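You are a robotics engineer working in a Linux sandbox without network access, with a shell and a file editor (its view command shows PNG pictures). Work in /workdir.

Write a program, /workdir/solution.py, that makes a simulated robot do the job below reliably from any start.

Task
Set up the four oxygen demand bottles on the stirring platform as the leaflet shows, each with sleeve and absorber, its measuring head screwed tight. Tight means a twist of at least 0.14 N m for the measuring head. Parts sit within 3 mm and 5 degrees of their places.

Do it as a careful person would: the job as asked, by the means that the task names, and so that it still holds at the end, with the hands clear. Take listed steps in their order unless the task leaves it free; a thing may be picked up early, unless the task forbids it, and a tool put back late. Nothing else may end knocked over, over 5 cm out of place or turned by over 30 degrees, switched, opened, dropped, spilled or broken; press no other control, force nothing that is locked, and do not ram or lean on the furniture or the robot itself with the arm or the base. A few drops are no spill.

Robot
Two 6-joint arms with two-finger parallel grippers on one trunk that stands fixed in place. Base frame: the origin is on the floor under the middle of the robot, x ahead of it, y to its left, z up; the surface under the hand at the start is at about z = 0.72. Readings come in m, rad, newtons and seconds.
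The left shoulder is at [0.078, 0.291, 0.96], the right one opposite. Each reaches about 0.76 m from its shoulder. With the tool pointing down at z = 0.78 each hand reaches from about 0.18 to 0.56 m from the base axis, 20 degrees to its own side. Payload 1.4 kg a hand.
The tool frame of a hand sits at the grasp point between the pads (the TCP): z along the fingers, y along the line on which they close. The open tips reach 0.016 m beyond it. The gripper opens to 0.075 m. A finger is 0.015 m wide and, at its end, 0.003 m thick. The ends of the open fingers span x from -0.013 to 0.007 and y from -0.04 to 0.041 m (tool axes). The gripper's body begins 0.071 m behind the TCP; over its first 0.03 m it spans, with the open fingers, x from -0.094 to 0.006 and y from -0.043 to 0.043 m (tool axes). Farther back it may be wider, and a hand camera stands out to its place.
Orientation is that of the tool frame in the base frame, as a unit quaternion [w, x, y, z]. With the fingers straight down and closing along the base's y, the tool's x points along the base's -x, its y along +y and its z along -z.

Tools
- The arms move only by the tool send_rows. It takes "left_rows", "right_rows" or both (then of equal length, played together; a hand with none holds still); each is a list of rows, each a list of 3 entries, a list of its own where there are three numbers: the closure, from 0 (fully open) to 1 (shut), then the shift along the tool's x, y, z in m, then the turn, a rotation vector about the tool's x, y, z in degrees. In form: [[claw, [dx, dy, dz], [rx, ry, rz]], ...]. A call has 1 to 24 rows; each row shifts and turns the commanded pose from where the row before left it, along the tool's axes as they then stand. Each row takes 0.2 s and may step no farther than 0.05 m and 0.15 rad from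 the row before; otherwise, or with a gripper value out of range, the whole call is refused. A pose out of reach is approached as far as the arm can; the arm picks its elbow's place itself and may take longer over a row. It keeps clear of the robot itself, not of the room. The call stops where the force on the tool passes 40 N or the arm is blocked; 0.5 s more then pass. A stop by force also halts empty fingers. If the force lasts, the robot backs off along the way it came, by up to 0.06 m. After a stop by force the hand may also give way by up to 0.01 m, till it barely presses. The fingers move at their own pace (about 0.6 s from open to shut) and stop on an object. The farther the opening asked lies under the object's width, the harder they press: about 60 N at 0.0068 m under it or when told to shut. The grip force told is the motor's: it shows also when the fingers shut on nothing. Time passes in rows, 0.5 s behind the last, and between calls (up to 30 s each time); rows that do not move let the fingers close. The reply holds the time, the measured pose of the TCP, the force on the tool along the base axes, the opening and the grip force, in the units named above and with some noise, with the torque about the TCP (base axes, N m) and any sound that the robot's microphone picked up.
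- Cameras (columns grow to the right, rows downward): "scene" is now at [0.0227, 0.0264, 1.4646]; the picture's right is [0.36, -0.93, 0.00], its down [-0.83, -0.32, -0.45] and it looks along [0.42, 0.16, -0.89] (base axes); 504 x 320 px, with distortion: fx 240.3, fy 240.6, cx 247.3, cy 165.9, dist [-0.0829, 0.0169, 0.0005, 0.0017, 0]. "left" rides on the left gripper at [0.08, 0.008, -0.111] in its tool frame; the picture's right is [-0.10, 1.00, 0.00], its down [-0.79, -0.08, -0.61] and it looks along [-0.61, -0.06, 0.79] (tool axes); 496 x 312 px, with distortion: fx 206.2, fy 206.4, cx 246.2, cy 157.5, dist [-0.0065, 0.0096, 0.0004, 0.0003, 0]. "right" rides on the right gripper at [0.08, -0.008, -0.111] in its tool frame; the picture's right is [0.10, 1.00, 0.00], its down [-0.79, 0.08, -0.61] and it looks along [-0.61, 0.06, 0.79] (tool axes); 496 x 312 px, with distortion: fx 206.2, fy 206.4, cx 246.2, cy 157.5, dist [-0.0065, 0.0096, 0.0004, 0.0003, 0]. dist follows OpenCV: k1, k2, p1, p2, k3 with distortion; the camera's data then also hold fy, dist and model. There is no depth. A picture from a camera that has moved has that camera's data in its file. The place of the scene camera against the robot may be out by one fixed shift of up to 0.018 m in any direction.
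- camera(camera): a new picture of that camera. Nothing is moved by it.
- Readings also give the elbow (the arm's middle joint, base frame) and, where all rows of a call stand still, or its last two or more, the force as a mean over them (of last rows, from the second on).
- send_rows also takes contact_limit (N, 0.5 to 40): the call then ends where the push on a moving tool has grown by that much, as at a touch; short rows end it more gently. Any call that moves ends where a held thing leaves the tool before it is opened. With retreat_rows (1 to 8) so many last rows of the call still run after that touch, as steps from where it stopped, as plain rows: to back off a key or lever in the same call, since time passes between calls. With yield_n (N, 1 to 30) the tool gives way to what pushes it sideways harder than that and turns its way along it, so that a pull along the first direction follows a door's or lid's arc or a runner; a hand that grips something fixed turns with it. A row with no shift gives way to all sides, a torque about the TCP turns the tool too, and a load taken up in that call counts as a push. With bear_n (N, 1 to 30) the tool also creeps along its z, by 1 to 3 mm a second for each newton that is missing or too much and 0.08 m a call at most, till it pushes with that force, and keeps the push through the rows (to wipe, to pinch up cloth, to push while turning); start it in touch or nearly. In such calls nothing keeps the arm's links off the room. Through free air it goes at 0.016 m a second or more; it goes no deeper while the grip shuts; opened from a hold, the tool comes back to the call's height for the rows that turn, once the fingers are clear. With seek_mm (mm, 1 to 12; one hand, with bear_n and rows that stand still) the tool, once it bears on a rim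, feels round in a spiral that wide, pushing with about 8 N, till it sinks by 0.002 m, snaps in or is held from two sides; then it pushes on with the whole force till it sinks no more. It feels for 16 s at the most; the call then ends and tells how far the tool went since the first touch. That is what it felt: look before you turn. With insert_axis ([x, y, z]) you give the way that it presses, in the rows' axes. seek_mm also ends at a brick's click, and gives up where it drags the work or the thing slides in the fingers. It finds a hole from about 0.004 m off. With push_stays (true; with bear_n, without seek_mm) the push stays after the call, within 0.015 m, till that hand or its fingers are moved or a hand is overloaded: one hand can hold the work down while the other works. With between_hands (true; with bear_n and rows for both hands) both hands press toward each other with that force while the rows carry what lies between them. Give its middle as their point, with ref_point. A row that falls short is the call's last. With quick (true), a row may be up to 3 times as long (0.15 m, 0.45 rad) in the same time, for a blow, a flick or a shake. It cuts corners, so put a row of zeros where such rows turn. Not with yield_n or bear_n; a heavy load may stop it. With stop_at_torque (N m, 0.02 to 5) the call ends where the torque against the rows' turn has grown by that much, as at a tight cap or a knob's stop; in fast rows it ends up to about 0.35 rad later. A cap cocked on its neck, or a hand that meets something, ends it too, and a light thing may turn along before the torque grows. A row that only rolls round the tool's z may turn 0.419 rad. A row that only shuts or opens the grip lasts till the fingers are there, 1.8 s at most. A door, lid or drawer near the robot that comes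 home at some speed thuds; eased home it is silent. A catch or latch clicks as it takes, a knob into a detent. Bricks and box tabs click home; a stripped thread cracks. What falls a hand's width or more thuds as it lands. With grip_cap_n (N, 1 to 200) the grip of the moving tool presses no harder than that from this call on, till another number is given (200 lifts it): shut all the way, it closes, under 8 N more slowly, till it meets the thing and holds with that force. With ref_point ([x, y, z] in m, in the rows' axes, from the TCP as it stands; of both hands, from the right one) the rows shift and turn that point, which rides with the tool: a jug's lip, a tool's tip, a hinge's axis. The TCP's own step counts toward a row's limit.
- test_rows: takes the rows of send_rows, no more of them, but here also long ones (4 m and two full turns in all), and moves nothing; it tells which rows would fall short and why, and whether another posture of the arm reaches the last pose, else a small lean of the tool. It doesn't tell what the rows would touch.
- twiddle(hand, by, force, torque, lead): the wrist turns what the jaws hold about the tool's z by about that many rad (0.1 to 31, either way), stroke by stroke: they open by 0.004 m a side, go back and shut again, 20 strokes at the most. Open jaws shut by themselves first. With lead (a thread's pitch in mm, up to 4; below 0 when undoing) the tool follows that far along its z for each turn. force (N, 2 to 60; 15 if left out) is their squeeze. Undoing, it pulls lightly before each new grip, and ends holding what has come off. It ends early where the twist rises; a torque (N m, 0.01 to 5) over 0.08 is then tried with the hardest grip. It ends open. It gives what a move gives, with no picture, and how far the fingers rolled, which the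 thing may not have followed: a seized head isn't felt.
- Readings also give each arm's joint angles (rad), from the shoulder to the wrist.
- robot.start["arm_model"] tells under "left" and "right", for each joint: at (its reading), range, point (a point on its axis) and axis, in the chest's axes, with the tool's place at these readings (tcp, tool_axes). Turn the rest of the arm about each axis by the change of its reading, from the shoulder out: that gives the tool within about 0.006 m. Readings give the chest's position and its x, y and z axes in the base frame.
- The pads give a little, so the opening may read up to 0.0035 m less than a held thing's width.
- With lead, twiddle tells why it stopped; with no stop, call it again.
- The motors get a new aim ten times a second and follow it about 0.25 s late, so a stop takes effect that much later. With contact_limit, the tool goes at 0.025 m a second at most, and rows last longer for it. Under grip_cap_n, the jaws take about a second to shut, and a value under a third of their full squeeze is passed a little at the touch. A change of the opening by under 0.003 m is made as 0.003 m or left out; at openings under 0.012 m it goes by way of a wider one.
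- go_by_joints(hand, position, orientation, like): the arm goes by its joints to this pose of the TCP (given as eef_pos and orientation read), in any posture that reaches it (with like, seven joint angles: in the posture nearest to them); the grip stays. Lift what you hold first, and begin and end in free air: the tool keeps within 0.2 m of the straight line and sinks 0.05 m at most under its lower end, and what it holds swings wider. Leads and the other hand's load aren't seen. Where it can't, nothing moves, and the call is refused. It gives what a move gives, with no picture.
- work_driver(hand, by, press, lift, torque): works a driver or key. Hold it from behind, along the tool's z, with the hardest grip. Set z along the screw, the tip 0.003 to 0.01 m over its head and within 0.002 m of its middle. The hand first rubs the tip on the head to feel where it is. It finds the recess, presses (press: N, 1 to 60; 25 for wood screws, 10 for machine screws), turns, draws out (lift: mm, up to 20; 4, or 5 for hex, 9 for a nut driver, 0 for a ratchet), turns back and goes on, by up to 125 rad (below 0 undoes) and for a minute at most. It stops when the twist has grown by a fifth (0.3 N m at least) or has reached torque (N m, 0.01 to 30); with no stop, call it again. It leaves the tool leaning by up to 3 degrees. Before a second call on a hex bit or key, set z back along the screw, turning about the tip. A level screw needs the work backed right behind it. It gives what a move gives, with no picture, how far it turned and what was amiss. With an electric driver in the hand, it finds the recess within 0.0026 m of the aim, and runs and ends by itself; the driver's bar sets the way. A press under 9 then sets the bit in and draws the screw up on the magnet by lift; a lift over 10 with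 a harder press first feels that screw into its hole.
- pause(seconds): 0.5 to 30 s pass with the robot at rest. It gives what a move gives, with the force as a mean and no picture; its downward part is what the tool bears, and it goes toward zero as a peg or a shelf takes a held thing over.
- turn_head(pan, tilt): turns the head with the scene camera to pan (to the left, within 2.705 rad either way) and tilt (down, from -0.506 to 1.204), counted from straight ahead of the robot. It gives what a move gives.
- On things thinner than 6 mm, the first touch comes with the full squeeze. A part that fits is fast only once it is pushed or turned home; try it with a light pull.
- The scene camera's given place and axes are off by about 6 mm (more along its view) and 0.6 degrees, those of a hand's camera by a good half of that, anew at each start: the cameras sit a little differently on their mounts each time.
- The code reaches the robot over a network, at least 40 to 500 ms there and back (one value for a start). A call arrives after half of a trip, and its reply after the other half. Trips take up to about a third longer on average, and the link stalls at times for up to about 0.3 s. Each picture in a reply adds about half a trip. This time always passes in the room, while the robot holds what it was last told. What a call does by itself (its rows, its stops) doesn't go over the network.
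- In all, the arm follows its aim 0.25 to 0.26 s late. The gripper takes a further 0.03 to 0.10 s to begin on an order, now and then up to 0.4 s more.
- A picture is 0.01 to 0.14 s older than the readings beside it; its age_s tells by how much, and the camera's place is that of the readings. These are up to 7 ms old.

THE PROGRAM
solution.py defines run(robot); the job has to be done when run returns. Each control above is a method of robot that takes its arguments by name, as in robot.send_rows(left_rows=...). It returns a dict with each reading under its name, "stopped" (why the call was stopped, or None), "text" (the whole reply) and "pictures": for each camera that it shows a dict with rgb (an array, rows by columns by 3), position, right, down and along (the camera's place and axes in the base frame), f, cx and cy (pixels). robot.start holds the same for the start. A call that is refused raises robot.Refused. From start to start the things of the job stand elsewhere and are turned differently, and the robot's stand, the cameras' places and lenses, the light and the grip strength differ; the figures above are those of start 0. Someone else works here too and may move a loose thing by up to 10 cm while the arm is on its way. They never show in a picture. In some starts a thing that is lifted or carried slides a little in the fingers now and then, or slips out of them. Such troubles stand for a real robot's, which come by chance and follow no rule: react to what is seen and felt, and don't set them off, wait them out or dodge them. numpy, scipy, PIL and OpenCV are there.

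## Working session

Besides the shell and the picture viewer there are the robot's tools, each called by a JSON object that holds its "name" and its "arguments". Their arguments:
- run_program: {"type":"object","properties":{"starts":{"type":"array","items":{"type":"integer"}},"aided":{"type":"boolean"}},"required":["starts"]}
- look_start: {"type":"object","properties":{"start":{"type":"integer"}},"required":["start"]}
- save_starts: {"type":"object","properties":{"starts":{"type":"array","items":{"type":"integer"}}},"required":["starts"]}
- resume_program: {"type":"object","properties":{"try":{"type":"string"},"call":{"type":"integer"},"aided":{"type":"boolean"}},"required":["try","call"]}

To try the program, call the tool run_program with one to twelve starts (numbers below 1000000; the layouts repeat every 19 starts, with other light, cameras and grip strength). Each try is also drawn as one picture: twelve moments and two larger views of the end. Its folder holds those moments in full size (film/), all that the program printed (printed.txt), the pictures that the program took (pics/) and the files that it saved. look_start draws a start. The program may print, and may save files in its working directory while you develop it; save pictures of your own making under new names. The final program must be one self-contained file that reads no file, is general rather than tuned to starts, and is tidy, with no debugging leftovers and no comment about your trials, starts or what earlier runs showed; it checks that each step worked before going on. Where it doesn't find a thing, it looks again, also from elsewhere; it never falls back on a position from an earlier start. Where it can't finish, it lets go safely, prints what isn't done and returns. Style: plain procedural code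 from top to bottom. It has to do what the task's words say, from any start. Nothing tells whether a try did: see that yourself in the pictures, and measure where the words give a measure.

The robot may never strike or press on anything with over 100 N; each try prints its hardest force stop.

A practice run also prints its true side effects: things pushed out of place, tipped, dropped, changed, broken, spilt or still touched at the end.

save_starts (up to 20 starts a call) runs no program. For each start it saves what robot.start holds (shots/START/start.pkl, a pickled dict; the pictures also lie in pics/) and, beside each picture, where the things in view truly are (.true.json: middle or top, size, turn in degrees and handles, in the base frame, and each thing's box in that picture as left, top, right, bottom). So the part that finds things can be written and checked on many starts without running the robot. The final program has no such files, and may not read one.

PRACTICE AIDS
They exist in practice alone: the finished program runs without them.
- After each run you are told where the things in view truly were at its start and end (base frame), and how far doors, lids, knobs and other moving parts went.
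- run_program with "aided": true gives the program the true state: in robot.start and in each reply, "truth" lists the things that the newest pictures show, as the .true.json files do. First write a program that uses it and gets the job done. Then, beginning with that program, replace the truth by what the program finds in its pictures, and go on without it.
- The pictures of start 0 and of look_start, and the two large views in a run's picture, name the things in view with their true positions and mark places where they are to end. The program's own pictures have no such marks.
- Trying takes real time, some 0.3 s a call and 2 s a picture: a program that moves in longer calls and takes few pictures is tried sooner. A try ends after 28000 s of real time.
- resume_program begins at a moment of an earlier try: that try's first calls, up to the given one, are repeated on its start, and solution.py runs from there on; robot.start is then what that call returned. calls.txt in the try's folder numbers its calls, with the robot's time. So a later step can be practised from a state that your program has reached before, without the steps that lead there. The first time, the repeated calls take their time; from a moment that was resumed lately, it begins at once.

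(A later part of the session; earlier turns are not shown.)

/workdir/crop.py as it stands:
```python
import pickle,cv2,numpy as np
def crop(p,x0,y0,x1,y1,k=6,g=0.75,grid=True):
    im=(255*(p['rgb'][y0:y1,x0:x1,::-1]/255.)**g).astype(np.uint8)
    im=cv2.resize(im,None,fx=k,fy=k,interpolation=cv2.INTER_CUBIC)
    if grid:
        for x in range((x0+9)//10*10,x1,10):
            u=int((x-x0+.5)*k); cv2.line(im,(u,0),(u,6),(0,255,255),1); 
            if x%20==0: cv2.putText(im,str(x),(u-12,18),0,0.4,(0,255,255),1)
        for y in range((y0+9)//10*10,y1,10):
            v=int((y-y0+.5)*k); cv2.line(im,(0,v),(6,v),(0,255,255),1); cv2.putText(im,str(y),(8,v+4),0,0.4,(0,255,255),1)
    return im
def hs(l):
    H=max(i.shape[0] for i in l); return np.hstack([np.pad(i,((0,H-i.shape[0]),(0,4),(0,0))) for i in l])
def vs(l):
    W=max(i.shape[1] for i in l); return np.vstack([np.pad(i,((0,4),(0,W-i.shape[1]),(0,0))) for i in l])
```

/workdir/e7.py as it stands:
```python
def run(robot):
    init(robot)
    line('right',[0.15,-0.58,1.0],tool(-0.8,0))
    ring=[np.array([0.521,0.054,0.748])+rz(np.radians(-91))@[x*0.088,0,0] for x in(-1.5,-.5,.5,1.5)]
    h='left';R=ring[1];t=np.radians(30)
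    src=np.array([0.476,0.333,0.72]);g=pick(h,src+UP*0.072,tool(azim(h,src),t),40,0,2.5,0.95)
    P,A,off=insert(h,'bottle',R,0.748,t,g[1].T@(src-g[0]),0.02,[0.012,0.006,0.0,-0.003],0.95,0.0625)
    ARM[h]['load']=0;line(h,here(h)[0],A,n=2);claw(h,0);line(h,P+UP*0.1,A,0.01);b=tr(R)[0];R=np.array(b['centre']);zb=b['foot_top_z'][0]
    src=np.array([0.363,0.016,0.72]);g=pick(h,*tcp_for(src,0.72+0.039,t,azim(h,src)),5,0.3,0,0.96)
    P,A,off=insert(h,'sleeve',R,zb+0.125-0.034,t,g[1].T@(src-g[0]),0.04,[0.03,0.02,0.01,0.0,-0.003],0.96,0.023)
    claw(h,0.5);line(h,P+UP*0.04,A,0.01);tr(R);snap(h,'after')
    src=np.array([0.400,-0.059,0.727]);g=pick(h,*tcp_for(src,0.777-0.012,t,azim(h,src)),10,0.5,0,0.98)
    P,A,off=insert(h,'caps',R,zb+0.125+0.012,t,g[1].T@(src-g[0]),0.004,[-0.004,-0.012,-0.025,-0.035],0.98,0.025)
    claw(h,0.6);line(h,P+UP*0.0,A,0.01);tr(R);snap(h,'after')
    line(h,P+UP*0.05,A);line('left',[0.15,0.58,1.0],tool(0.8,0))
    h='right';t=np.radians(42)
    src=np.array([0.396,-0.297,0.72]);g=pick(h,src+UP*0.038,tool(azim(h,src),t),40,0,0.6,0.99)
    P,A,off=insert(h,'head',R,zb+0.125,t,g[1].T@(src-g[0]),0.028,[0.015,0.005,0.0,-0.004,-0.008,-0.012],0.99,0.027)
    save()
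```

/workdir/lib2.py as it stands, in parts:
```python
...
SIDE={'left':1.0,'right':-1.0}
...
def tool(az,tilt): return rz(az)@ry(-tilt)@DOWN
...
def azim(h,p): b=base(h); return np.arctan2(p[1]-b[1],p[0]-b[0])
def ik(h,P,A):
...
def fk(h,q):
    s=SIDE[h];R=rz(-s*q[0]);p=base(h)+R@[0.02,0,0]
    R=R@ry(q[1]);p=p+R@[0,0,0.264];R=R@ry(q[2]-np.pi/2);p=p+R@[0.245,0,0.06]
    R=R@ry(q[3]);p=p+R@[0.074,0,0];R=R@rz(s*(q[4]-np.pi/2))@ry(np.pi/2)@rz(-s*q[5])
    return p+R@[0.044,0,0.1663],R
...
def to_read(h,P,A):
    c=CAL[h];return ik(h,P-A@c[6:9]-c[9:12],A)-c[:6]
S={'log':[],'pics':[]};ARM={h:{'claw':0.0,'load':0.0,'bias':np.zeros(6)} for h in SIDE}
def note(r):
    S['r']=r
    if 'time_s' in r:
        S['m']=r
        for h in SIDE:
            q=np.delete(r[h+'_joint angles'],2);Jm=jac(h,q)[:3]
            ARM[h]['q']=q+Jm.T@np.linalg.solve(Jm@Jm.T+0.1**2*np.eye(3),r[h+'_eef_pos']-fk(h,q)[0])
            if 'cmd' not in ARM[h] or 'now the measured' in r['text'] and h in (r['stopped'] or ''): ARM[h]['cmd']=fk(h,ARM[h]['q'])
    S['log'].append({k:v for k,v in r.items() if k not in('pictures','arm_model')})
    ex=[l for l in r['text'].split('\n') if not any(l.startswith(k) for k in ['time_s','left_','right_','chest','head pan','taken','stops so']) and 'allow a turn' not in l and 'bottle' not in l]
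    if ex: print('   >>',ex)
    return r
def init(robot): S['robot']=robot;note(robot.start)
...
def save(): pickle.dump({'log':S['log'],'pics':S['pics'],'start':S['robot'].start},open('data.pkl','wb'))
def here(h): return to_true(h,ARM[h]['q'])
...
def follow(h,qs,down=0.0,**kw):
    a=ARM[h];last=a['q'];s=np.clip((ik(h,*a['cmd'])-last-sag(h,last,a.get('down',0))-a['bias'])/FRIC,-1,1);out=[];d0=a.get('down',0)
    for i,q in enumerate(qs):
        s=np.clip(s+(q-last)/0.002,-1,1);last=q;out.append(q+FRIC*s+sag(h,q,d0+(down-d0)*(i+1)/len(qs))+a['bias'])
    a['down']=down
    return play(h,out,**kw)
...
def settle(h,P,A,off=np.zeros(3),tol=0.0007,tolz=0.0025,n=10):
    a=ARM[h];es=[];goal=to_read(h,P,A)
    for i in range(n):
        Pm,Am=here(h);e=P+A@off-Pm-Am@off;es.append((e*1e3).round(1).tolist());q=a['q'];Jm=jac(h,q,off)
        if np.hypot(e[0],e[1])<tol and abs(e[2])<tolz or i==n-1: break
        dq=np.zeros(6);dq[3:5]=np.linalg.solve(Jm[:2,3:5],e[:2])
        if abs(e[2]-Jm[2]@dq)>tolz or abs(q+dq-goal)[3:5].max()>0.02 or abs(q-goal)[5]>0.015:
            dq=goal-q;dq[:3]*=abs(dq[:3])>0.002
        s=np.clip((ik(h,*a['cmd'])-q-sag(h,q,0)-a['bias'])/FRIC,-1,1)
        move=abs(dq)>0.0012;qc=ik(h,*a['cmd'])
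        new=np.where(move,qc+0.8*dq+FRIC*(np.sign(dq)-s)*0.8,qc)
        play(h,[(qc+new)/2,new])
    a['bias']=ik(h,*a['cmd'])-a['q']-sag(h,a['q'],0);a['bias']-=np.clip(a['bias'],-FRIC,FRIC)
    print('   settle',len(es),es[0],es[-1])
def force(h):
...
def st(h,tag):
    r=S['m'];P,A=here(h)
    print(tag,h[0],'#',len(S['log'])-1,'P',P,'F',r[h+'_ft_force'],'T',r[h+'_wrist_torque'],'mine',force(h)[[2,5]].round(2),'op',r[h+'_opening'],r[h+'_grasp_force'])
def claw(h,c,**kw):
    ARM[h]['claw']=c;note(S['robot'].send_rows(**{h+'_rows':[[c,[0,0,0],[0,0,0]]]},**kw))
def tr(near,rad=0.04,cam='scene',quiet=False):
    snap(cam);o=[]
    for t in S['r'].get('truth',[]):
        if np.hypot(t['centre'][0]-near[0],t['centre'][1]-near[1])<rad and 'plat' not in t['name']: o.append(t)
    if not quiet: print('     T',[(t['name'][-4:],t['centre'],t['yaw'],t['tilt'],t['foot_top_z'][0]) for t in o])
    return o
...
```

View /workdir/runs/010_start3/film.png

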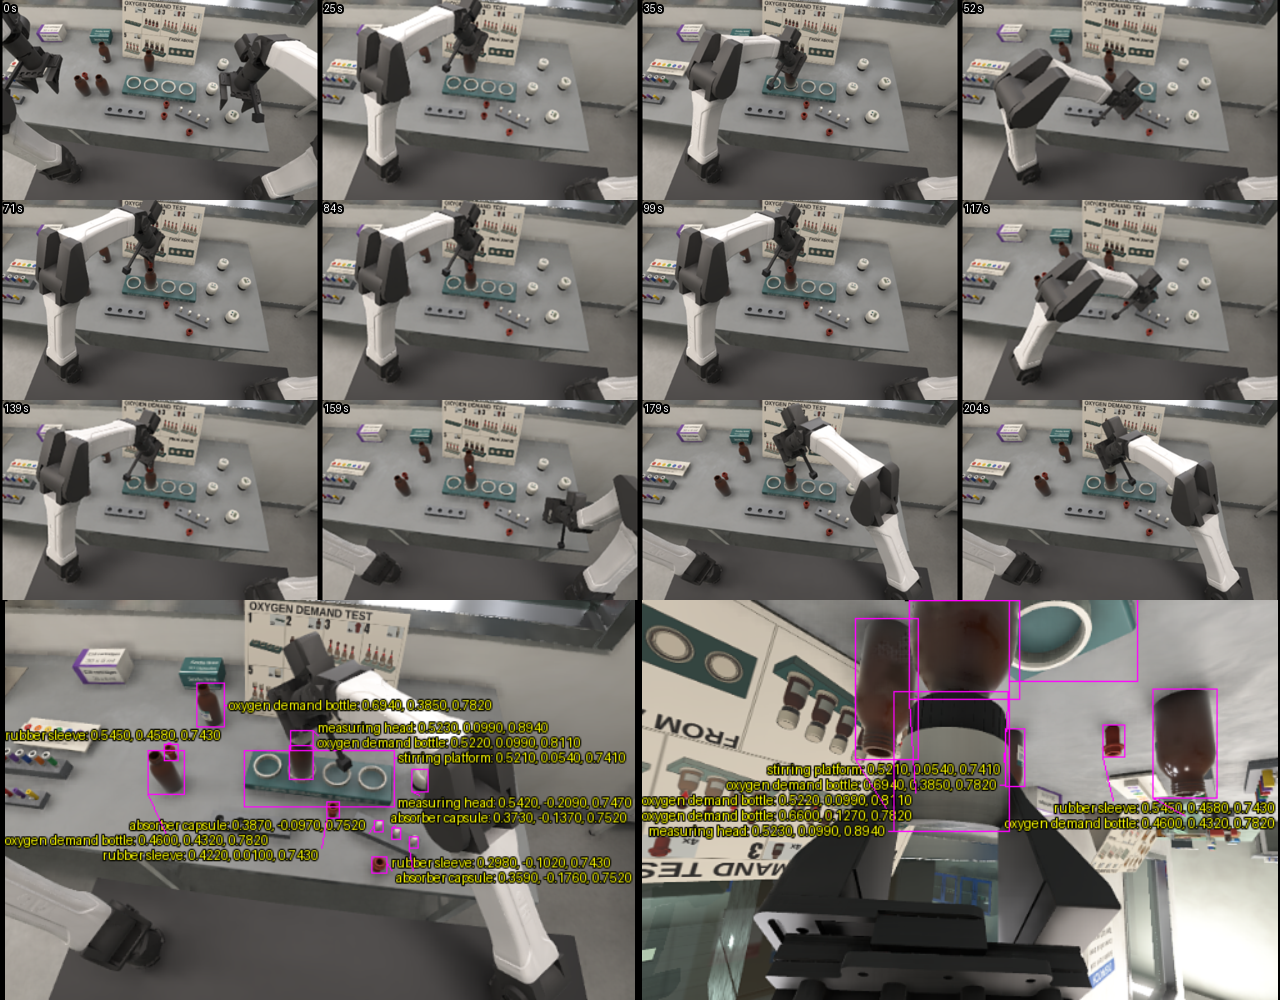

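```bash
cd /workdir && tail -8 runs/010_start3/calls.txt | cut -c1-200; sed -n 40,50p runs/010_start3/printed.txt | cut -c1-200; cat > t12.py <<'E'
from crop import *
D=pickle.load(open('runs/010_start3/data.pkl','rb'));P=[p for p in D['pics'] if p['cam']!='scene']
print([(p['cam'],p['tag']) for p in P])
ims=[crop(p,140,40,350,300,2,grid=False) for p in P if p['tag']!='after']
cv2.imwrite('v/a.png',vs([hs(ims[0::2]),hs(ims[1::2])]))
E
python3 t12.py
```

```text
158 197.0 s send_rows
159 198.5 s send_rows
160 199.8 s send_rows
161 200.8 s send_rows
162 202.1 s send_rows
163 203.4 s send_rows
164 203.6 s camera
165 203.8 s camera
   settle 3 [0.0, 2.0, -14.0] [0.1, 0.6, -0.4]
     T [('eeve', [0.522, 0.099, 0.862], -96.0, 0, 0.839), ('sule', [0.522, 0.096, 0.915], -86.0, 1, 0.89), ('ttle', [0.522, 0.098, 0.81], 56.0, 0, 0.748)]
   off was [ 0.022  -0.0015  0.0496] now [ 0.0211 -0.0027  0.0494]
   settle 2 [0.0, 2.0, -1.0] [0.0, -0.5, -0.2]
down-0.004 err [-1.1  0.6 -1.5] l # 110 P [0.5162 0.1035 0.9329] F [4.0, -1.0, 0.1] T [0.02, 0.05, -0.04] mine [-0.13 -0.13] op 0.011 11.6
down-0.012 err [-0.9  1.  -1.9] l # 111 P [0.5163 0.1039 0.9244] F [-2.0, 0.3, 1.5] T [0.02, 0.08, 0.04] mine [ 0.96 -0.04] op 0.011 11.0
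down-0.025 err [-0.8 -0.1 -0.8] l # 112 P [0.5166 0.1028 0.9126] F [-1.2, -0.2, 0.3] T [-0.02, 0.04, -0.04] mine [-2.78 -0.13] op 0.011 12.2
down-0.035 err [-0.1  0.7 -0.1] l # 113 P [0.5172 0.1036 0.9033] F [1.5, -1.3, 1.1] T [0.02, 0.04, 0.03] mine [-3.2  -0.11] op 0.011 11.4
     T [('eeve', [0.522, 0.099, 0.862], -97.0, 0, 0.839), ('sule', [0.522, 0.099, 0.875], -86.0, 1, 0.85), ('ttle', [0.522, 0.098, 0.81], 56.0, 0, 0.748)]
     T [('eeve', [0.522, 0.099, 0.862], -97.0, 0, 0.839), ('sule', [0.522, 0.099, 0.868], -91.0, 0, 0.843), ('ttle', [0.522, 0.098, 0.81], 56.0, 0, 0.748)]
   settle 2 [2.2, 1.9, 1.6] [1.3, 0.9, 2.1]
[('left', 'pre'), ('left', 'placed'), ('left', 'pre'), ('left', 'placed'), ('left', 'after'), ('left', 'pre'), ('left', 'placed'), ('left', 'after'), ('right', 'pre'), ('right', 'placed')]
```

View /workdir/v/a.png

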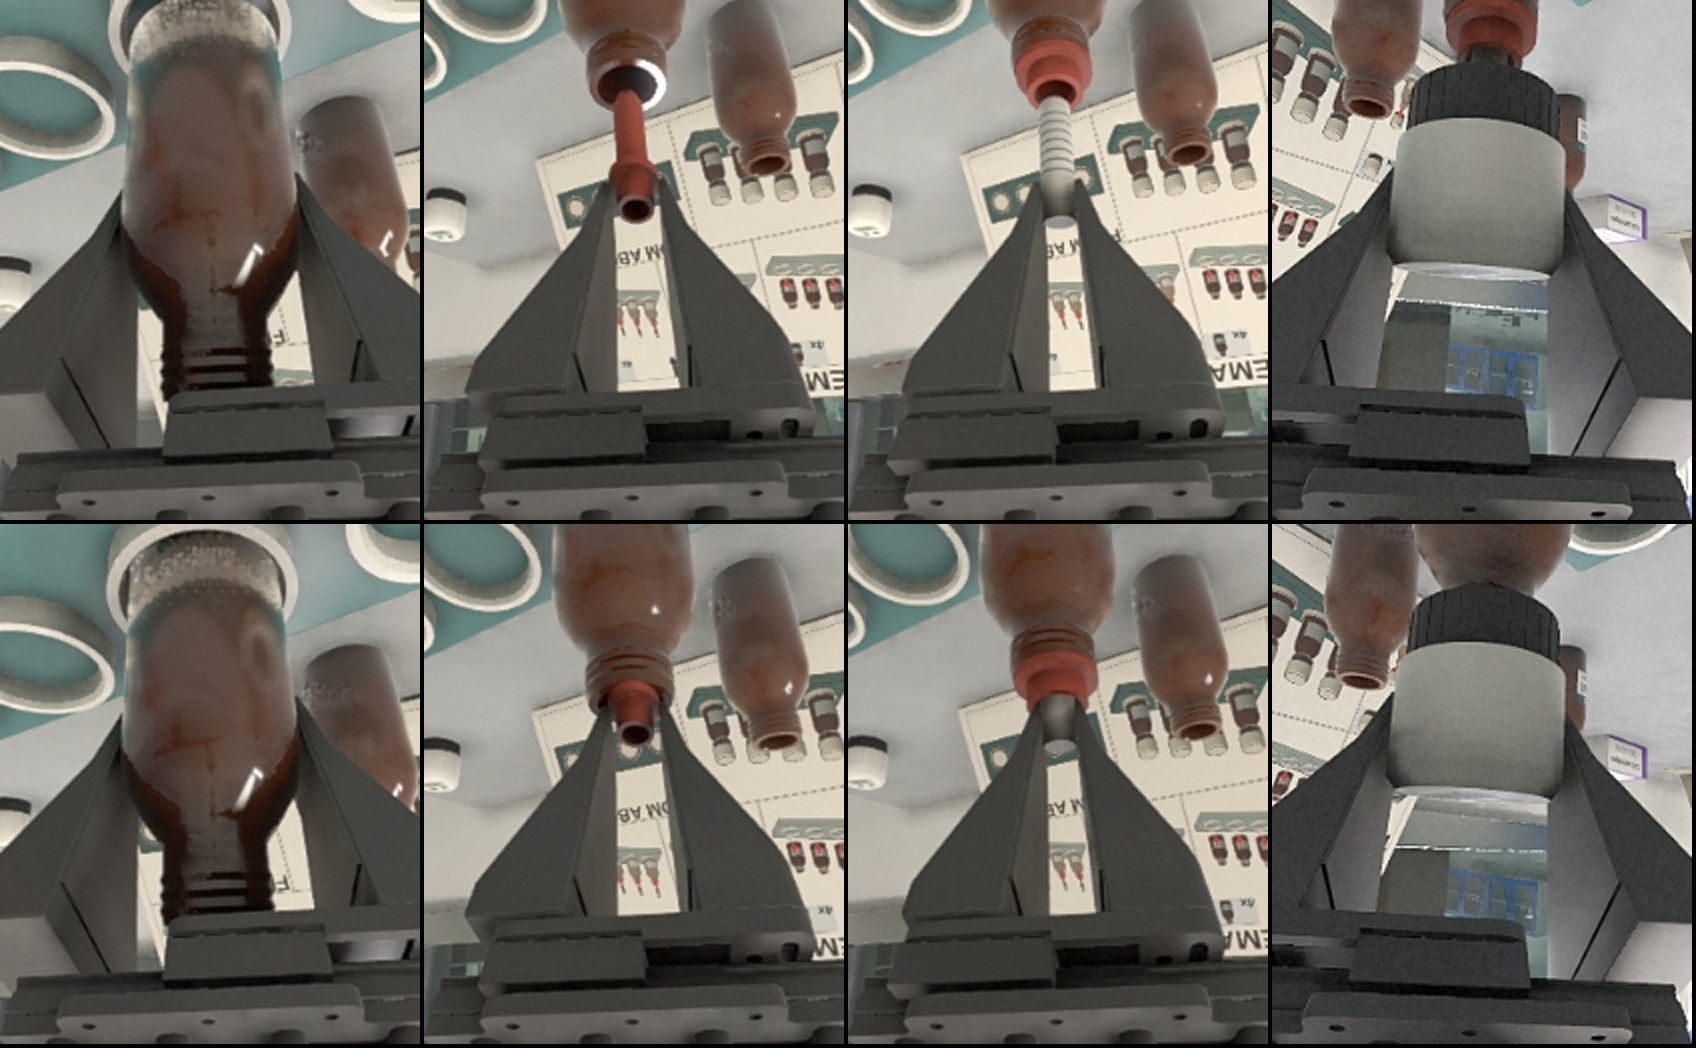

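```bash
cd /workdir && python3 - <<'E'
s=open('lib2.py').read()
s=s.replace("S['log'].append({k:v for k,v in r.items() if k not in('pictures','arm_model')})","S['log'].append({k:v for k,v in r.items() if k not in('pictures','arm_model')}|{'arm':{h:dict(ARM[h]) for h in SIDE}})")
s+='''
def turn(h,C,off,tilt,a0,a1,down,step=0.08,**kw):
    n=int(abs(a1-a0)/step)+1;qs=[]
    for a in np.linspace(a0,a1,n+1)[1:]:
        A=tool(a,tilt);qs.append(to_read(h,C-A@off,A))
    return follow(h,qs,down,**kw)
'''
open('lib2.py','w').write(s)
s=open('e7.py').read()
s=s.replace("[0.015,0.005,0.0,-0.004,-0.008,-0.012]","[0.015,0.005,0.0,-0.004,-0.007]").replace("t=np.radians(42)","t=np.radians(55)").replace("    save()\n",'''    C=np.r_[R[:2],zb+0.119];a=azim(h,R);cur=0;save()
    for k in range(8):
        for a1 in([-0.25,-0.5] if k==0 else [0.17,-0.17,-0.5]):
            turn(h,C,off,t,a+cur,a+a1,4.0);cur=a1;Pm,Am=here(h);st(h,f'turn {k} {a1} {((Pm+Am@off-C)*1e3).round(1)}')
        o=tr(R);C[2]=[t_['foot_top_z'][0] for t_ in o if 'head' in t_['name']][0]
        ARM[h]['load']=0;A=tool(a+cur,t);follow(h,[to_read(h,C-A@off,A)]*2,0.0);claw(h,0.1);turn(h,C,off,t,a+cur,a+0.5,0.0);cur=0.5;A=tool(a+cur,t);settle(h,C-A@off,A,off,tol=0.0012);claw(h,1)
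    save()
''')
open('e7.py','w').write(s)
E
cat lib2.py e7.py > solution.py
```

```text
(no output)
```

{"name": "run_program", "arguments": {"starts": [3], "aided": true}}

```text
start 3: the program ran to its end; ended at 298 s after 224 calls; force stops 0; side effects: bod head0 is still touched; picture: runs/011_start3/film.png
truly, at the start (base frame, m): stirring platform middle [0.521, 0.054, 0.741], turned -91.0 degrees; oxygen demand bottle middle [0.694, 0.385, 0.782], turned -129.0 degrees; rubber sleeve middle [0.363, 0.016, 0.743], turned -117.0 degrees; absorber capsule middle [0.4, -0.059, 0.752], turned -109.0 degrees; oxygen demand bottle middle [0.476, 0.333, 0.782], turned 84.0 degrees; rubber sleeve middle [0.545, 0.458, 0.743], turned -144.0 degrees; absorber capsule middle [0.386, -0.099, 0.752], turned -109.0 degrees; oxygen demand bottle middle [0.46, 0.432, 0.782], turned 119.0 degrees; rubber sleeve middle [0.422, 0.01, 0.743], turned 90.0 degrees; absorber capsule middle [0.372, -0.138, 0.752], turned -109.0 degrees; oxygen demand bottle middle [0.66, 0.127, 0.782], turned 75.0 degrees; rubber sleeve middle [0.298, -0.102, 0.743], turned 77.0 degrees; absorber capsule middle [0.359, -0.178, 0.752], turned -109.0 degrees; measuring head middle [0.396, -0.297, 0.747], turned 153.0 degrees; measuring head middle [0.542, -0.209, 0.747], turned 75.0 degrees; measuring head middle [0.716, -0.278, 0.747], turned 68.0 degrees
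truly, at the end (base frame, m): stirring platform middle [0.521, 0.054, 0.741], turned -91.0 degrees; oxygen demand bottle middle [0.694, 0.385, 0.782], turned -129.0 degrees; rubber sleeve middle [0.519, 0.098, 0.862], turned -122.0 degrees; absorber capsule middle [0.518, 0.098, 0.868], turned -115.0 degrees; oxygen demand bottle middle [0.52, 0.098, 0.811], turned 29.0 degrees; rubber sleeve middle [0.545, 0.458, 0.743], turned -144.0 degrees; absorber capsule middle [0.385, -0.098, 0.752], turned -109.0 degrees; oxygen demand bottle middle [0.46, 0.432, 0.782], turned 119.0 degrees; rubber sleeve middle [0.422, 0.01, 0.743], turned 90.0 degrees; absorber capsule middle [0.372, -0.138, 0.752], turned -109.0 degrees; oxygen demand bottle middle [0.66, 0.127, 0.782], turned 75.0 degrees; rubber sleeve middle [0.298, -0.102, 0.743], turned 77.0 degrees; absorber capsule middle [0.358, -0.178, 0.752], turned -109.0 degrees; measuring head middle [0.519, 0.098, 0.89], turned 126.0 degrees; measuring head middle [0.598, -0.383, 0.747], turned 13.0 degrees; measuring head middle [0.542, -0.209, 0.747], turned 75.0 degrees
7 -0.9] r # 192 P [0.522  0.1014 0.9074] F [-2.9, -5.2, 4.7] T [0.15, -0.01, 0.14] mine [-3.69 -0.44] op 0.0504 36.1
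turn 4 -0.5 [-1.3  0.8 -1.1] r # 193 P [0.5224 0.1012 0.9072] F [0.0, -1.5, 3.0] T [0.11, 0.04, 0.07] mine [-1.83 -1.68] op 0.0504 36.2
     T [('eeve', [0.52, 0.098, 0.862], -116.0, 0, 0.839), ('sule', [0.52, 0.098, 0.868], -109.0, 0, 0.843), ('ttle', [0.521, 0.097, 0.811], 36.0, 0, 0.748), ('head', [0.521, 0.098, 0.892], -63.0, 0, 0.864)]
   settle 2 [-1.3, 1.2, 0.6] [-0.0, 0.3, -0.1]
turn 5 0.17 [-0.8  0.1 -0.1] r # 200 P [0.5209 0.1009 0.9073] F [5.7, 4.1, 2.3] T [0.09, -0.04, 0.06] mine [-2.78 -0.29] op 0.0505 35.6
turn 5 -0.17 [-1.5  0.5 -1.2] r # 201 P [0.5214 0.1013 0.9062] F [-6.0, -6.7, 3.4] T [0.12, -0.05, 0.09] mine [-3.04 -0.6 ] op 0.0505 35.6
turn 5 -0.5 [-1.9  1.2 -1.2] r # 202 P [0.522  0.1017 0.9061] F [-2.2, -2.5, 3.8] T [0.1, 0.0, 0.08] mine [-2.99 -1.2 ] op 0.0505 36.0
     T [('eeve', [0.52, 0.099, 0.862], -117.0, 1, 0.839), ('sule', [0.52, 0.098, 0.868], -110.0, 1, 0.843), ('ttle', [0.521, 0.098, 0.811], 35.0, 1, 0.748), ('head', [0.521, 0.099, 0.891], -120.0, 1, 0.864)]
   settle 1 [0.2, 0.3, 1.3] [0.2, 0.3, 1.3]
turn 6 0.17 [-1.  -0.  -1.5] r # 208 P [0.5208 0.1008 0.9059] F [5.0, 2.1, 3.5] T [0.02, 0.16, 0.12] mine [-2.49 -0.37] op 0.0504 36.6
turn 6 -0.17 [-2.1  0.7 -2.2] r # 209 P [0.5208 0.1017 0.9051] F [-3.8, -3.7, 3.2] T [0.14, 0.01, 0.07] mine [-2.78 -0.48] op 0.0504 35.8
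turn 6 -0.5 [-2.7  1.2 -1.9] r # 210 P [0.5211 0.1018 0.9054] F [-1.1, -2.1, 4.0] T [0.15, -0.06, 0.11] mine [ 0.17 -2.37] op 0.0504 36.3
     T [('eeve', [0.52, 0.099, 0.862], -119.0, 1, 0.839), ('sule', [0.519, 0.099, 0.868], -112.0, 1, 0.843), ('ttle', [0.521, 0.098, 0.811], 32.0, 1, 0.748), ('head', [0.521, 0.099, 0.89], -176.0, 1, 0.863)]
   settle 1 [-1.0, 0.6, -0.6] [-1.0, 0.6, -0.6]
turn 7 0.17 [ 0.1 -0.2 -0.5] r # 216 P [0.5216 0.1008 0.9059] F [4.5, 2.8, 4.6] T [-0.03, 0.1, 0.1] mine [-4.02 -0.56] op 0.0508 35.7
turn 7 -0.17 [-0.4 -0.1 -1.3] r # 217 P [0.5222 0.1007 0.9051] F [-2.5, -4.5, 2.8] T [0.05, 0.1, 0.12] mine [-1.9  -0.83] op 0.0508 35.8
turn 7 -0.5 [-0.7  1.  -1.4] r # 218 P [0.5231 0.1015 0.9049] F [-3.7, -5.5, 3.5] T [0.12, -0.04, 0.04] mine [-3.47 -0.89] op 0.0508 36.2
     T [('eeve', [0.521, 0.098, 0.862], -122.0, 0, 0.839), ('sule', [0.52, 0.098, 0.868], -115.0, 0, 0.843), ('ttle', [0.522, 0.097, 0.811], 29.0, 0, 0.748), ('head', [0.522, 0.098, 0.89], 126.0, 0, 0.862)]
   settle 2 [-0.2, 1.4, 0.1] [-0.6, -0.8, -1.3]
```

```bash
cd /workdir && grep -A45 "grip r" runs/011_start3/printed.txt | cut -c1-220 | sed "s/('eeve.*('ttle/('ttle/"
```

```text
grip r # 129 P [ 0.3964 -0.2975  0.7603] F [0.5, 0.8, -0.7] T [-0.01, -0.11, -0.03] mine [ 0.49 -0.16] op 0.051 35.9
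   settle 4 [2.2, 1.7, -0.1] [0.1, 0.3, 1.5]
     T [('ttle', [0.522, 0.098, 0.81], 56.0, 0, 0.748), ('head', [0.522, 0.095, 0.933], -167.0, 1, 0.906)]
   off was [0.0334 0.0004 0.0225] now [ 0.0372 -0.0017  0.0232]
   settle 5 [-0.0, 3.0, -5.0] [-0.3, -0.2, 0.4]
     T [('ttle', [0.522, 0.098, 0.81], 56.0, 0, 0.748), ('head', [0.523, 0.098, 0.928], -167.0, 1, 0.9)]
   off was [ 0.0372 -0.0017  0.0232] now [ 0.0367 -0.0023  0.0232]
   settle 7 [-1.0, 0.0, -0.0] [-0.5, 0.1, -0.5]
down0.015 err [-1.6 -0.8 -1.3] r # 150 P [0.5206 0.1005 0.93  ] F [-0.2, 0.2, 1.0] T [-0.03, 0.02, 0.03] mine [-0.69 -0.16] op 0.051 36.8
down0.005 err [-0.6 -1.   0. ] r # 151 P [0.5214 0.1002 0.9213] F [-1.3, -1.2, 1.3] T [-0.03, 0.03, -0.01] mine [-1.31 -0.06] op 0.051 35.9
down0.0 err [-0.5 -0.8  1.7] r # 152 P [0.5216 0.1003 0.918 ] F [1.5, 1.2, 1.4] T [-0.08, 0.09, 0.03] mine [-2.84 -0.03] op 0.051 36.1
down-0.004 err [-0.8 -0.4  1.7] r # 153 P [0.5213 0.1007 0.914 ] F [-0.3, -0.1, 1.0] T [-0.05, -0.02, 0.02] mine [-2.42 -0.03] op 0.051 35.8
down-0.007 err [ 0.6 -0.6  3.3] r # 154 P [0.5226 0.1004 0.9127] F [1.8, 2.0, 0.6] T [-0.01, 0.03, -0.03] mine [-2.66 -0.04] op 0.051 36.4
     T [('ttle', [0.522, 0.098, 0.81], 56.0, 0, 0.748), ('head', [0.521, 0.099, 0.896], -167.0, 1, 0.869)]
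turn 0 -0.25 [-2.7  0.2 -1.3] r # 157 P [0.5205 0.1013 0.909 ] F [-2.2, -1.8, 4.0] T [0.11, -0.02, 0.07] mine [-3.62 -0.58] op 0.051 35.8
turn 0 -0.5 [-3.7  0.7 -1.7] r # 158 P [0.5201 0.1015 0.9086] F [-4.4, -5.3, 3.5] T [0.09, 0.02, 0.1] mine [-0.71 -1.97] op 0.051 36.3
     T [('ttle', [0.521, 0.098, 0.811], 52.0, 0, 0.748), ('head', [0.521, 0.099, 0.894], 165.0, 0, 0.867)]
   settle 2 [-1.0, 1.4, 0.6] [-0.4, 0.4, -0.7]
turn 1 0.17 [-1.2 -0.  -0.3] r # 165 P [0.5205 0.1008 0.9101] F [5.6, 3.6, 4.6] T [-0.02, 0.11, 0.06] mine [-3.24 -0.4 ] op 0.0508 34.9
turn 1 -0.17 [-2.6 -0.1 -1.1] r # 166 P [0.5201 0.1007 0.9092] F [-2.3, -4.2, 4.6] T [0.03, 0.11, 0.07] mine [-1.1  -0.84] op 0.0508 36.0
turn 1 -0.5 [-3.3  1.2 -1.3] r # 167 P [0.5205 0.1016 0.9091] F [-5.9, -7.5, 4.7] T [0.11, -0.03, 0.13] mine [-0.74 -2.21] op 0.0508 35.7
     T [('ttle', [0.52, 0.098, 0.811], 44.0, 0, 0.748), ('head', [0.52, 0.099, 0.893], 108.0, 0, 0.866)]
   settle 1 [-0.0, 1.0, 1.2] [-0.0, 1.0, 1.2]
turn 2 0.17 [-0.8 -0.2 -1.8] r # 173 P [0.5212 0.1007 0.9076] F [2.4, 0.4, 4.8] T [-0.04, 0.08, 0.07] mine [-4.26 -0.58] op 0.0506 35.9
turn 2 -0.17 [-1.9  0.4 -2.2] r # 174 P [0.5209 0.1014 0.9071] F [-4.1, -5.5, 3.5] T [0.17, -0.02, 0.08] mine [-2.69 -0.56] op 0.0506 35.2
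turn 2 -0.5 [-2.2  1.5 -1.9] r # 175 P [0.5217 0.1022 0.9074] F [-0.6, -1.6, 4.1] T [0.07, 0.02, 0.08] mine [-3.29 -0.99] op 0.0506 36.0
     T [('ttle', [0.521, 0.098, 0.811], 39.0, 1, 0.748), ('head', [0.521, 0.099, 0.893], 52.0, 1, 0.865)]
   settle 1 [-0.3, -0.0, -0.9] [-0.3, -0.0, -0.9]
turn 3 0.17 [-0.2  1.   0. ] r # 181 P [0.5216 0.1018 0.9084] F [5.8, 3.5, 3.9] T [-0.02, 0.21, 0.12] mine [-4.78 -0.54] op 0.0503 36.0
turn 3 -0.17 [-1.   1.1 -0.5] r # 182 P [0.5217 0.1017 0.9079] F [0.1, -1.5, 3.8] T [0.17, -0.05, 0.09] mine [-3.18 -0.5 ] op 0.0503 36.3
turn 3 -0.5 [-1.4  1.4 -0.9] r # 183 P [0.5223 0.1017 0.9075] F [-5.5, -7.0, 4.9] T [0.12, 0.07, 0.11] mine [-1.43 -1.87] op 0.0503 36.2
     T [('ttle', [0.521, 0.098, 0.811], 37.0, 1, 0.748), ('head', [0.521, 0.098, 0.892], -5.0, 1, 0.865)]
   settle 3 [1.3, 0.9, 0.6] [-0.5, -0.3, -0.5]
turn 4 0.17 [-0.8  0.9  0.3] r # 191 P [0.5206 0.1016 0.9087] F [8.1, 5.7, 3.2] T [0.0, 0.05, 0.08] mine [-1.73 -0.1 ] op 0.0504 36.2
turn 4 -0.17 [-0.8  0.7 -0.9] r # 192 P [0.522  0.1014 0.9074] F [-2.9, -5.2, 4.7] T [0.15, -0.01, 0.14] mine [-3.69 -0.44] op 0.0504 36.1
turn 4 -0.5 [-1.3  0.8 -1.1] r # 193 P [0.5224 0.1012 0.9072] F [0.0, -1.5, 3.0] T [0.11, 0.04, 0.07] mine [-1.83 -1.68] op 0.0504 36.2
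     T [('ttle', [0.521, 0.097, 0.811], 36.0, 0, 0.748), ('head', [0.521, 0.098, 0.892], -63.0, 0, 0.864)]
   settle 2 [-1.3, 1.2, 0.6] [-0.0, 0.3, -0.1]
turn 5 0.17 [-0.8  0.1 -0.1] r # 200 P [0.5209 0.1009 0.9073] F [5.7, 4.1, 2.3] T [0.09, -0.04, 0.06] mine [-2.78 -0.29] op 0.0505 35.6
turn 5 -0.17 [-1.5  0.5 -1.2] r # 201 P [0.5214 0.1013 0.9062] F [-6.0, -6.7, 3.4] T [0.12, -0.05, 0.09] mine [-3.04 -0.6 ] op 0.0505 35.6
turn 5 -0.5 [-1.9  1.2 -1.2] r # 202 P [0.522  0.1017 0.9061] F [-2.2, -2.5, 3.8] T [0.1, 0.0, 0.08] mine [-2.99 -1.2 ] op 0.0505 36.0
     T [('ttle', [0.521, 0.098, 0.811], 35.0, 1, 0.748), ('head', [0.521, 0.099, 0.891], -120.0, 1, 0.864)]
   settle 1 [0.2, 0.3, 1.3] [0.2, 0.3, 1.3]
turn 6 0.17 [-1.  -0.  -1.5] r # 208 P [0.5208 0.1008 0.9059] F [5.0, 2.1, 3.5] T [0.02, 0.16, 0.12] mine [-2.49 -0.37] op 0.0504 36.6
turn 6 -0.17 [-2.1  0.7 -2.2] r # 209 P [0.5208 0.1017 0.9051] F [-3.8, -3.7, 3.2] T [0.14, 0.01, 0.07] mine [-2.78 -0.48] op 0.0504 35.8
turn 6 -0.5 [-2.7  1.2 -1.9] r # 210 P [0.5211 0.1018 0.9054] F [-1.1, -2.1, 4.0] T [0.15, -0.06, 0.11] mine [ 0.17 -2.37] op 0.0504 36.3
```

```bash
cd /workdir && cat > t13.py <<'E'
from lib2 import *
D=pickle.load(open('runs/011_start3/data.pkl','rb'));L=D['log'];h='right'
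for i in list(range(153,168))+list(range(215,225)):
    r=L[i];a=r['arm'][h]
    if 'time_s' in r: print(i,'q',np.round(a['q'],2),'e',np.degrees(ik(h,*a['cmd'])-a['q']).round(1),'bias',np.degrees(a['bias']).round(1),r[h+'_joint angles'][2])
print(L[224]['arm'][h]);print(repr(ik(h,*L[224]['arm'][h]['cmd']).tolist()))
print(L[218]['text'])
E
python3 t13.py
```

```text
153 q [0.71 0.78 1.28 0.17 1.58 0.01] e [ 0.   0.6  0.2 -1.3 -0.   0.2] bias [ 0.   0.  -0.   0.   0.2  0. ] 0.0
154 q [0.71 0.78 1.28 0.16 1.58 0.01] e [ 0.   0.7  0.3 -1.1  0.   0.2] bias [ 0.   0.  -0.   0.   0.2  0. ] 0.0
157 q [0.76 0.8  1.24 0.21 1.81 0.18] e [0.2 2.2 0.7 2.8 0.6 0.4] bias [ 0.   0.  -0.   0.   0.2  0. ] 0.0
158 q [0.81 0.86 1.12 0.33 2.05 0.37] e [ 0.1  2.5 -0.1  3.1  0.1  0.4] bias [ 0.   0.  -0.   0.   0.2  0. ] 0.0
160 q [0.8  0.87 1.11 0.34 2.05 0.38] e [-0.1  0.8 -0.5 -0.1  0.7  0.1] bias [ 0.   0.  -0.   0.   0.2  0. ] 0.0
161 q [0.8  0.86 1.11 0.33 2.05 0.38] e [-0.2  0.9 -0.6 -0.   0.8  0.1] bias [ 0.   0.  -0.   0.   0.2  0. ] 0.0
162 q [ 0.61  0.86  1.12  0.34  1.1  -0.36] e [-0.2  0.6 -0.1 -0.1 -0.4 -0.3] bias [ 0.   0.  -0.   0.   0.2  0. ] 0.0
163 q [ 0.61  0.86  1.12  0.33  1.09 -0.36] e [-0.1  0.7 -0.2 -0.  -0.1 -0.3] bias [ 0.   0.  -0.   0.   0.2  0. ] 0.0
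164 q [ 0.61  0.86  1.12  0.33  1.09 -0.37] e [ 0.   0.6 -0.1 -0.   0.  -0.1] bias [ 0.  0.  0.  0.  0. -0.] 0.0
165 q [ 0.67  0.79  1.27  0.17  1.4  -0.11] e [0.4 1.1 1.2 3.6 1.3 0.2] bias [ 0.  0.  0.  0.  0. -0.] 0.0
166 q [0.74 0.78 1.28 0.16 1.74 0.13] e [ 0.3  2.9 -0.3  4.6  0.4 -0. ] bias [ 0.  0.  0.  0.  0. -0.] 0.0
167 q [0.81 0.86 1.13 0.33 2.04 0.38] e [ 0.2  2.9 -0.1  3.8  0.1  0.1] bias [ 0.  0.  0.  0.  0. -0.] 0.0
215 q [ 0.61  0.87  1.12  0.33  1.1  -0.38] e [-0.2  0.6 -0.1  0.1 -0.3 -0. ] bias [-0.   0.   0.   0.  -0.4  0. ] 0.0
216 q [ 0.67  0.8   1.27  0.16  1.4  -0.12] e [0.4 0.9 1.6 3.4 0.9 0.6] bias [-0.   0.   0.   0.  -0.4  0. ] 0.0
217 q [0.74 0.79 1.29 0.15 1.72 0.12] e [0.5 2.6 0.1 4.7 0.7 0.6] bias [-0.   0.   0.   0.  -0.4  0. ] 0.0
218 q [0.8  0.87 1.12 0.32 2.04 0.38] e [ 0.3  2.3  0.8  3.5 -0.5  0.3] bias [-0.   0.   0.   0.  -0.4  0. ] 0.0
220 q [0.81 0.87 1.12 0.32 2.05 0.38] e [ 0.2  0.6 -0.1 -0.   0.2  0.1] bias [-0.   0.   0.   0.  -0.4  0. ] 0.0
221 q [0.81 0.87 1.12 0.32 2.05 0.38] e [ 0.2  0.5 -0.  -0.2  0.2  0.1] bias [-0.   0.   0.   0.  -0.4  0. ] 0.0
222 q [ 0.61  0.87  1.12  0.33  1.09 -0.37] e [-0.1  0.6  0.1 -0.4 -0.4 -0.1] bias [-0.   0.   0.   0.  -0.4  0. ] 0.0
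223 q [ 0.61  0.87  1.13  0.31  1.09 -0.37] e [-0.1  0.7 -0.2  0.2 -0.4 -0.1] bias [-0.   0.   0.   0.  -0.4  0. ] 0.0
224 q [ 0.61  0.87  1.13  0.31  1.08 -0.37] e [-0.1  0.6 -0.1  0.3 -0.3 -0.1] bias [ 0.   0.   0.   0.  -0.2  0. ] 0.0
{'claw': 1, 'load': 0, 'bias': array([ 0.    ,  0.    ,  0.    ,  0.0005, -0.0037,  0.    ]), 'q': array([ 0.609 ,  0.8683,  1.1277,  0.3119,  1.0837, -0.3679]), 'cmd': (array([0.524 , 0.1006, 0.8944]), array([[-0.2384, -0.9357,  0.2601],
       [-0.5527,  0.351 ,  0.7558],
       [-0.7985,  0.0364, -0.6009]])), 'down': 0.0}
[0.6066506635254307, 0.8785463971578307, 1.1261554084426946, 0.31637430729173, 1.0784694806619082, -0.3694170288744619]
time_s: 290.0
left_eef_pos: [0.141, 0.5787, 0.9987]
left_orientation: [-0.017, -0.358, 0.933, 0.01]
left_ft_force: [-0.2, 0.2, -0.2]
left_wrist_torque: [0.0, -0.03, 0.01]
left_opening: 0.0298
left_grasp_force: 0.1
left_joint angles: [-1.197, 0.223, 0.0, 1.506, 1.419, 1.609, -0.464]
left_elbow: [0.0889, 0.373, 1.217]
right_eef_pos: [0.5291, 0.0981, 0.8992]
right_orientation: [0.445, -0.096, 0.889, 0.041]
right_ft_force: [-3.7, -5.5, 3.5]
right_wrist_torque: [0.12, -0.04, 0.04]
right_opening: 0.0508
right_grasp_force: 36.2
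right_joint angles: [0.803, 0.873, 0.0, 1.121, 0.319, 2.044, 0.377]
right_elbow: [0.2141, -0.14, 1.1301]
right joints allow a turn about the tool's z of: [1.571, -2.443]
chest position: [-0.0002, -0.0001, 0.96]
chest axes: [[1.0, 0.0, 0.0001], [0.0, 1.0, 0.0], [-0.0001, 0.0, 1.0]]
head pan, tilt: [0.126, 1.049]
```

```bash
cd /workdir && cat > e8.py <<'E'
def run(robot):
    init(robot);h='right';ARM[h]['claw']=1
    ARM[h]['cmd']=fk(h,np.array([0.6066506635254307, 0.8785463971578307, 1.1261554084426946, 0.31637430729173, 1.0784694806619082, -0.3694170288744619]))
    t=np.radians(55);R=np.array([0.522,0.098]);off=np.array([0.0367,-0.0023,0.0232]);C=np.r_[R,0.8625];a=azim(h,R);cur=0.5
    for k,dn in enumerate([4,4,4,4,4,4,4,4,8,8,12,12,16]):
        e=[]
        for a1 in[0.3,0.1,-0.1,-0.3,-0.5]:
            turn(h,C,off,t,a+cur,a+a1,dn,0.05);cur=a1;Pm,Am=here(h);e.append((S['m'][h+'_wrist_torque'][2],*np.degrees(ik(h,*ARM[h]['cmd'])-ARM[h]['q'])[4:].round(1).tolist()))
        o=tr(R,quiet=True);C[2]=[t_['foot_top_z'][0] for t_ in o if 'head' in t_['name']][0]
        print(k,dn,'#',len(S['log'])-1,e,S['m'][h+'_ft_force'][2],[(t_['name'][-4:],t_['yaw'],t_['tilt'],t_['foot_top_z'][0]) for t_ in o if t_['name'][-4:] in('head','ttle')])
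        A=tool(a+cur,t);follow(h,[to_read(h,C-A@off,A)]*2,0.0);claw(h,0.1);turn(h,C,off,t,a+cur,a+0.5,0.0);cur=0.5;A=tool(a+cur,t);settle(h,C-A@off,A,off,tol=0.0012);claw(h,1)
    save()
E
sed -i "s/    print('   settle'/    0 and print('   settle'/" lib2.py; cat lib2.py e8.py > solution.py
```

```text
(no output)
```

{"name": "resume_program", "arguments": {"try": "011_start3", "call": 224, "aided": true}}

```text
start 3: the program ran to its end; ended at 538 s after 154 calls; force stops 0; side effects: bod head0 is still touched; picture: runs/012_start3/film.png
truly, at the start (base frame, m): stirring platform middle [0.521, 0.054, 0.741], turned -91.0 degrees; oxygen demand bottle middle [0.694, 0.385, 0.782], turned -129.0 degrees; rubber sleeve middle [0.363, 0.016, 0.743], turned -117.0 degrees; absorber capsule middle [0.4, -0.059, 0.752], turned -109.0 degrees; oxygen demand bottle middle [0.476, 0.333, 0.782], turned 84.0 degrees; rubber sleeve middle [0.545, 0.458, 0.743], turned -144.0 degrees; absorber capsule middle [0.386, -0.099, 0.752], turned -109.0 degrees; oxygen demand bottle middle [0.46, 0.432, 0.782], turned 119.0 degrees; rubber sleeve middle [0.422, 0.01, 0.743], turned 90.0 degrees; absorber capsule middle [0.372, -0.138, 0.752], turned -109.0 degrees; oxygen demand bottle middle [0.66, 0.127, 0.782], turned 75.0 degrees; rubber sleeve middle [0.298, -0.102, 0.743], turned 77.0 degrees; absorber capsule middle [0.359, -0.178, 0.752], turned -109.0 degrees; measuring head middle [0.396, -0.297, 0.747], turned 153.0 degrees; measuring head middle [0.542, -0.209, 0.747], turned 75.0 degrees; measuring head middle [0.716, -0.278, 0.747], turned 68.0 degrees
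truly, at the end (base frame, m): stirring platform middle [0.521, 0.054, 0.741], turned -91.0 degrees; oxygen demand bottle middle [0.694, 0.385, 0.782], turned -129.0 degrees; rubber sleeve middle [0.52, 0.1, 0.862], turned 171.0 degrees; absorber capsule middle [0.519, 0.101, 0.868], turned 180.0 degrees; oxygen demand bottle middle [0.521, 0.099, 0.811], turned -39.0 degrees; rubber sleeve middle [0.545, 0.458, 0.743], turned -144.0 degrees; absorber capsule middle [0.385, -0.098, 0.752], turned -109.0 degrees; oxygen demand bottle middle [0.46, 0.432, 0.782], turned 119.0 degrees; rubber sleeve middle [0.422, 0.01, 0.743], turned 90.0 degrees; absorber capsule middle [0.372, -0.138, 0.752], turned -109.0 degrees; oxygen demand bottle middle [0.66, 0.127, 0.782], turned 75.0 degrees; rubber sleeve middle [0.298, -0.102, 0.743], turned 77.0 degrees; absorber capsule middle [0.358, -0.178, 0.752], turned -109.0 degrees; measuring head middle [0.52, 0.1, 0.886], turned 106.0 degrees; measuring head middle [0.542, -0.209, 0.747], turned 75.0 degrees; measuring head middle [0.716, -0.278, 0.747], turned 68.0 degrees
'ttle', -69.0, 0, 0.748), ('head', 87.0, 1, 0.859)]
7 4 # 83 [(0.14, 1.2, 0.2), (0.13, 1.5, 0.4), (0.12, 1.4, 0.5), (0.13, 0.8, 0.3), (0.09, 0.7, 0.5)] 3.4 [('ttle', -126.0, 1, 0.748), ('head', 30.0, 1, 0.859)]
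8 8 # 95 [(0.19, 2.8, 0.6), (0.15, 1.6, 0.4), (0.21, 1.0, 0.2), (0.22, 0.5, 0.5), (0.19, -0.3, 0.4)] 9.2 [('ttle', -178.0, 1, 0.748), ('head', -27.0, 1, 0.859)]
9 8 # 106 [(0.11, 2.0, 0.7), (0.14, 1.4, 0.8), (0.19, 1.0, 0.8), (0.19, 0.7, 0.9), (0.21, -0.1, 1.1)] 9.2 [('ttle', 127.0, 1, 0.748), ('head', -83.0, 1, 0.859)]
   >> ['stopped in row 5 (right hand): the arm was blocked; the commanded pose is now the measured one']
   >> ['stopped in row 6 (right hand): the arm was blocked; the commanded pose is now the measured one']
   >> ['stopped in row 7 (right hand): the arm was blocked; the commanded pose is now the measured one']
   >> ['stopped in row 7 (right hand): the arm was blocked; the commanded pose is now the measured one']
10 12 # 121 [(0.18, 2.4, 0.9), (0.08, 0.0, -0.0), (0.0, 0.0, 0.0), (0.03, -0.0, -0.0), (-0.01, 0.0, -0.0)] 0.2 [('ttle', 72.0, 1, 0.748), ('head', -140.0, 1, 0.859)]
   >> ['stopped in row 4 (right hand): the arm was blocked; the commanded pose is now the measured one']
   >> ['stopped in row 7 (right hand): the arm was blocked; the commanded pose is now the measured one']
   >> ['stopped in row 6 (right hand): the arm was blocked; the commanded pose is now the measured one']
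   >> ['stopped in row 7 (right hand): the arm was blocked; the commanded pose is now the measured one']
   >> ['stopped in row 7 (right hand): the arm was blocked; the commanded pose is now the measured one']
11 12 # 136 [(0.1, -0.0, 0.0), (0.03, 0.0, 0.0), (0.01, 0.0, 0.0), (0.0, 0.0, -0.0), (0.02, -0.0, 0.0)] 1.1 [('ttle', 16.0, 1, 0.748), ('head', 163.0, 1, 0.859)]
   >> ['stopped in row 4 (right hand): the arm was blocked; the commanded pose is now the measured one']
   >> ['stopped in row 8 (right hand): the arm was blocked; the commanded pose is now the measured one']
   >> ['stopped in row 7 (right hand): the arm was blocked; the commanded pose is now the measured one']
   >> ['stopped in row 8 (right hand): the arm was blocked; the commanded pose is now the measured one']
   >> ['stopped in row 8 (right hand): the arm was blocked; the commanded pose is now the measured one']
12 16 # 147 [(0.0, 0.0, 0.0), (-0.01, 0.0, -0.0), (-0.01, 0.0, -0.0), (-0.02, 0.0, -0.0), (-0.02, 0.0, -0.0)] 0.0 [('ttle', -39.0, 0, 0.748), ('head', 106.0, 0, 0.859)]
```

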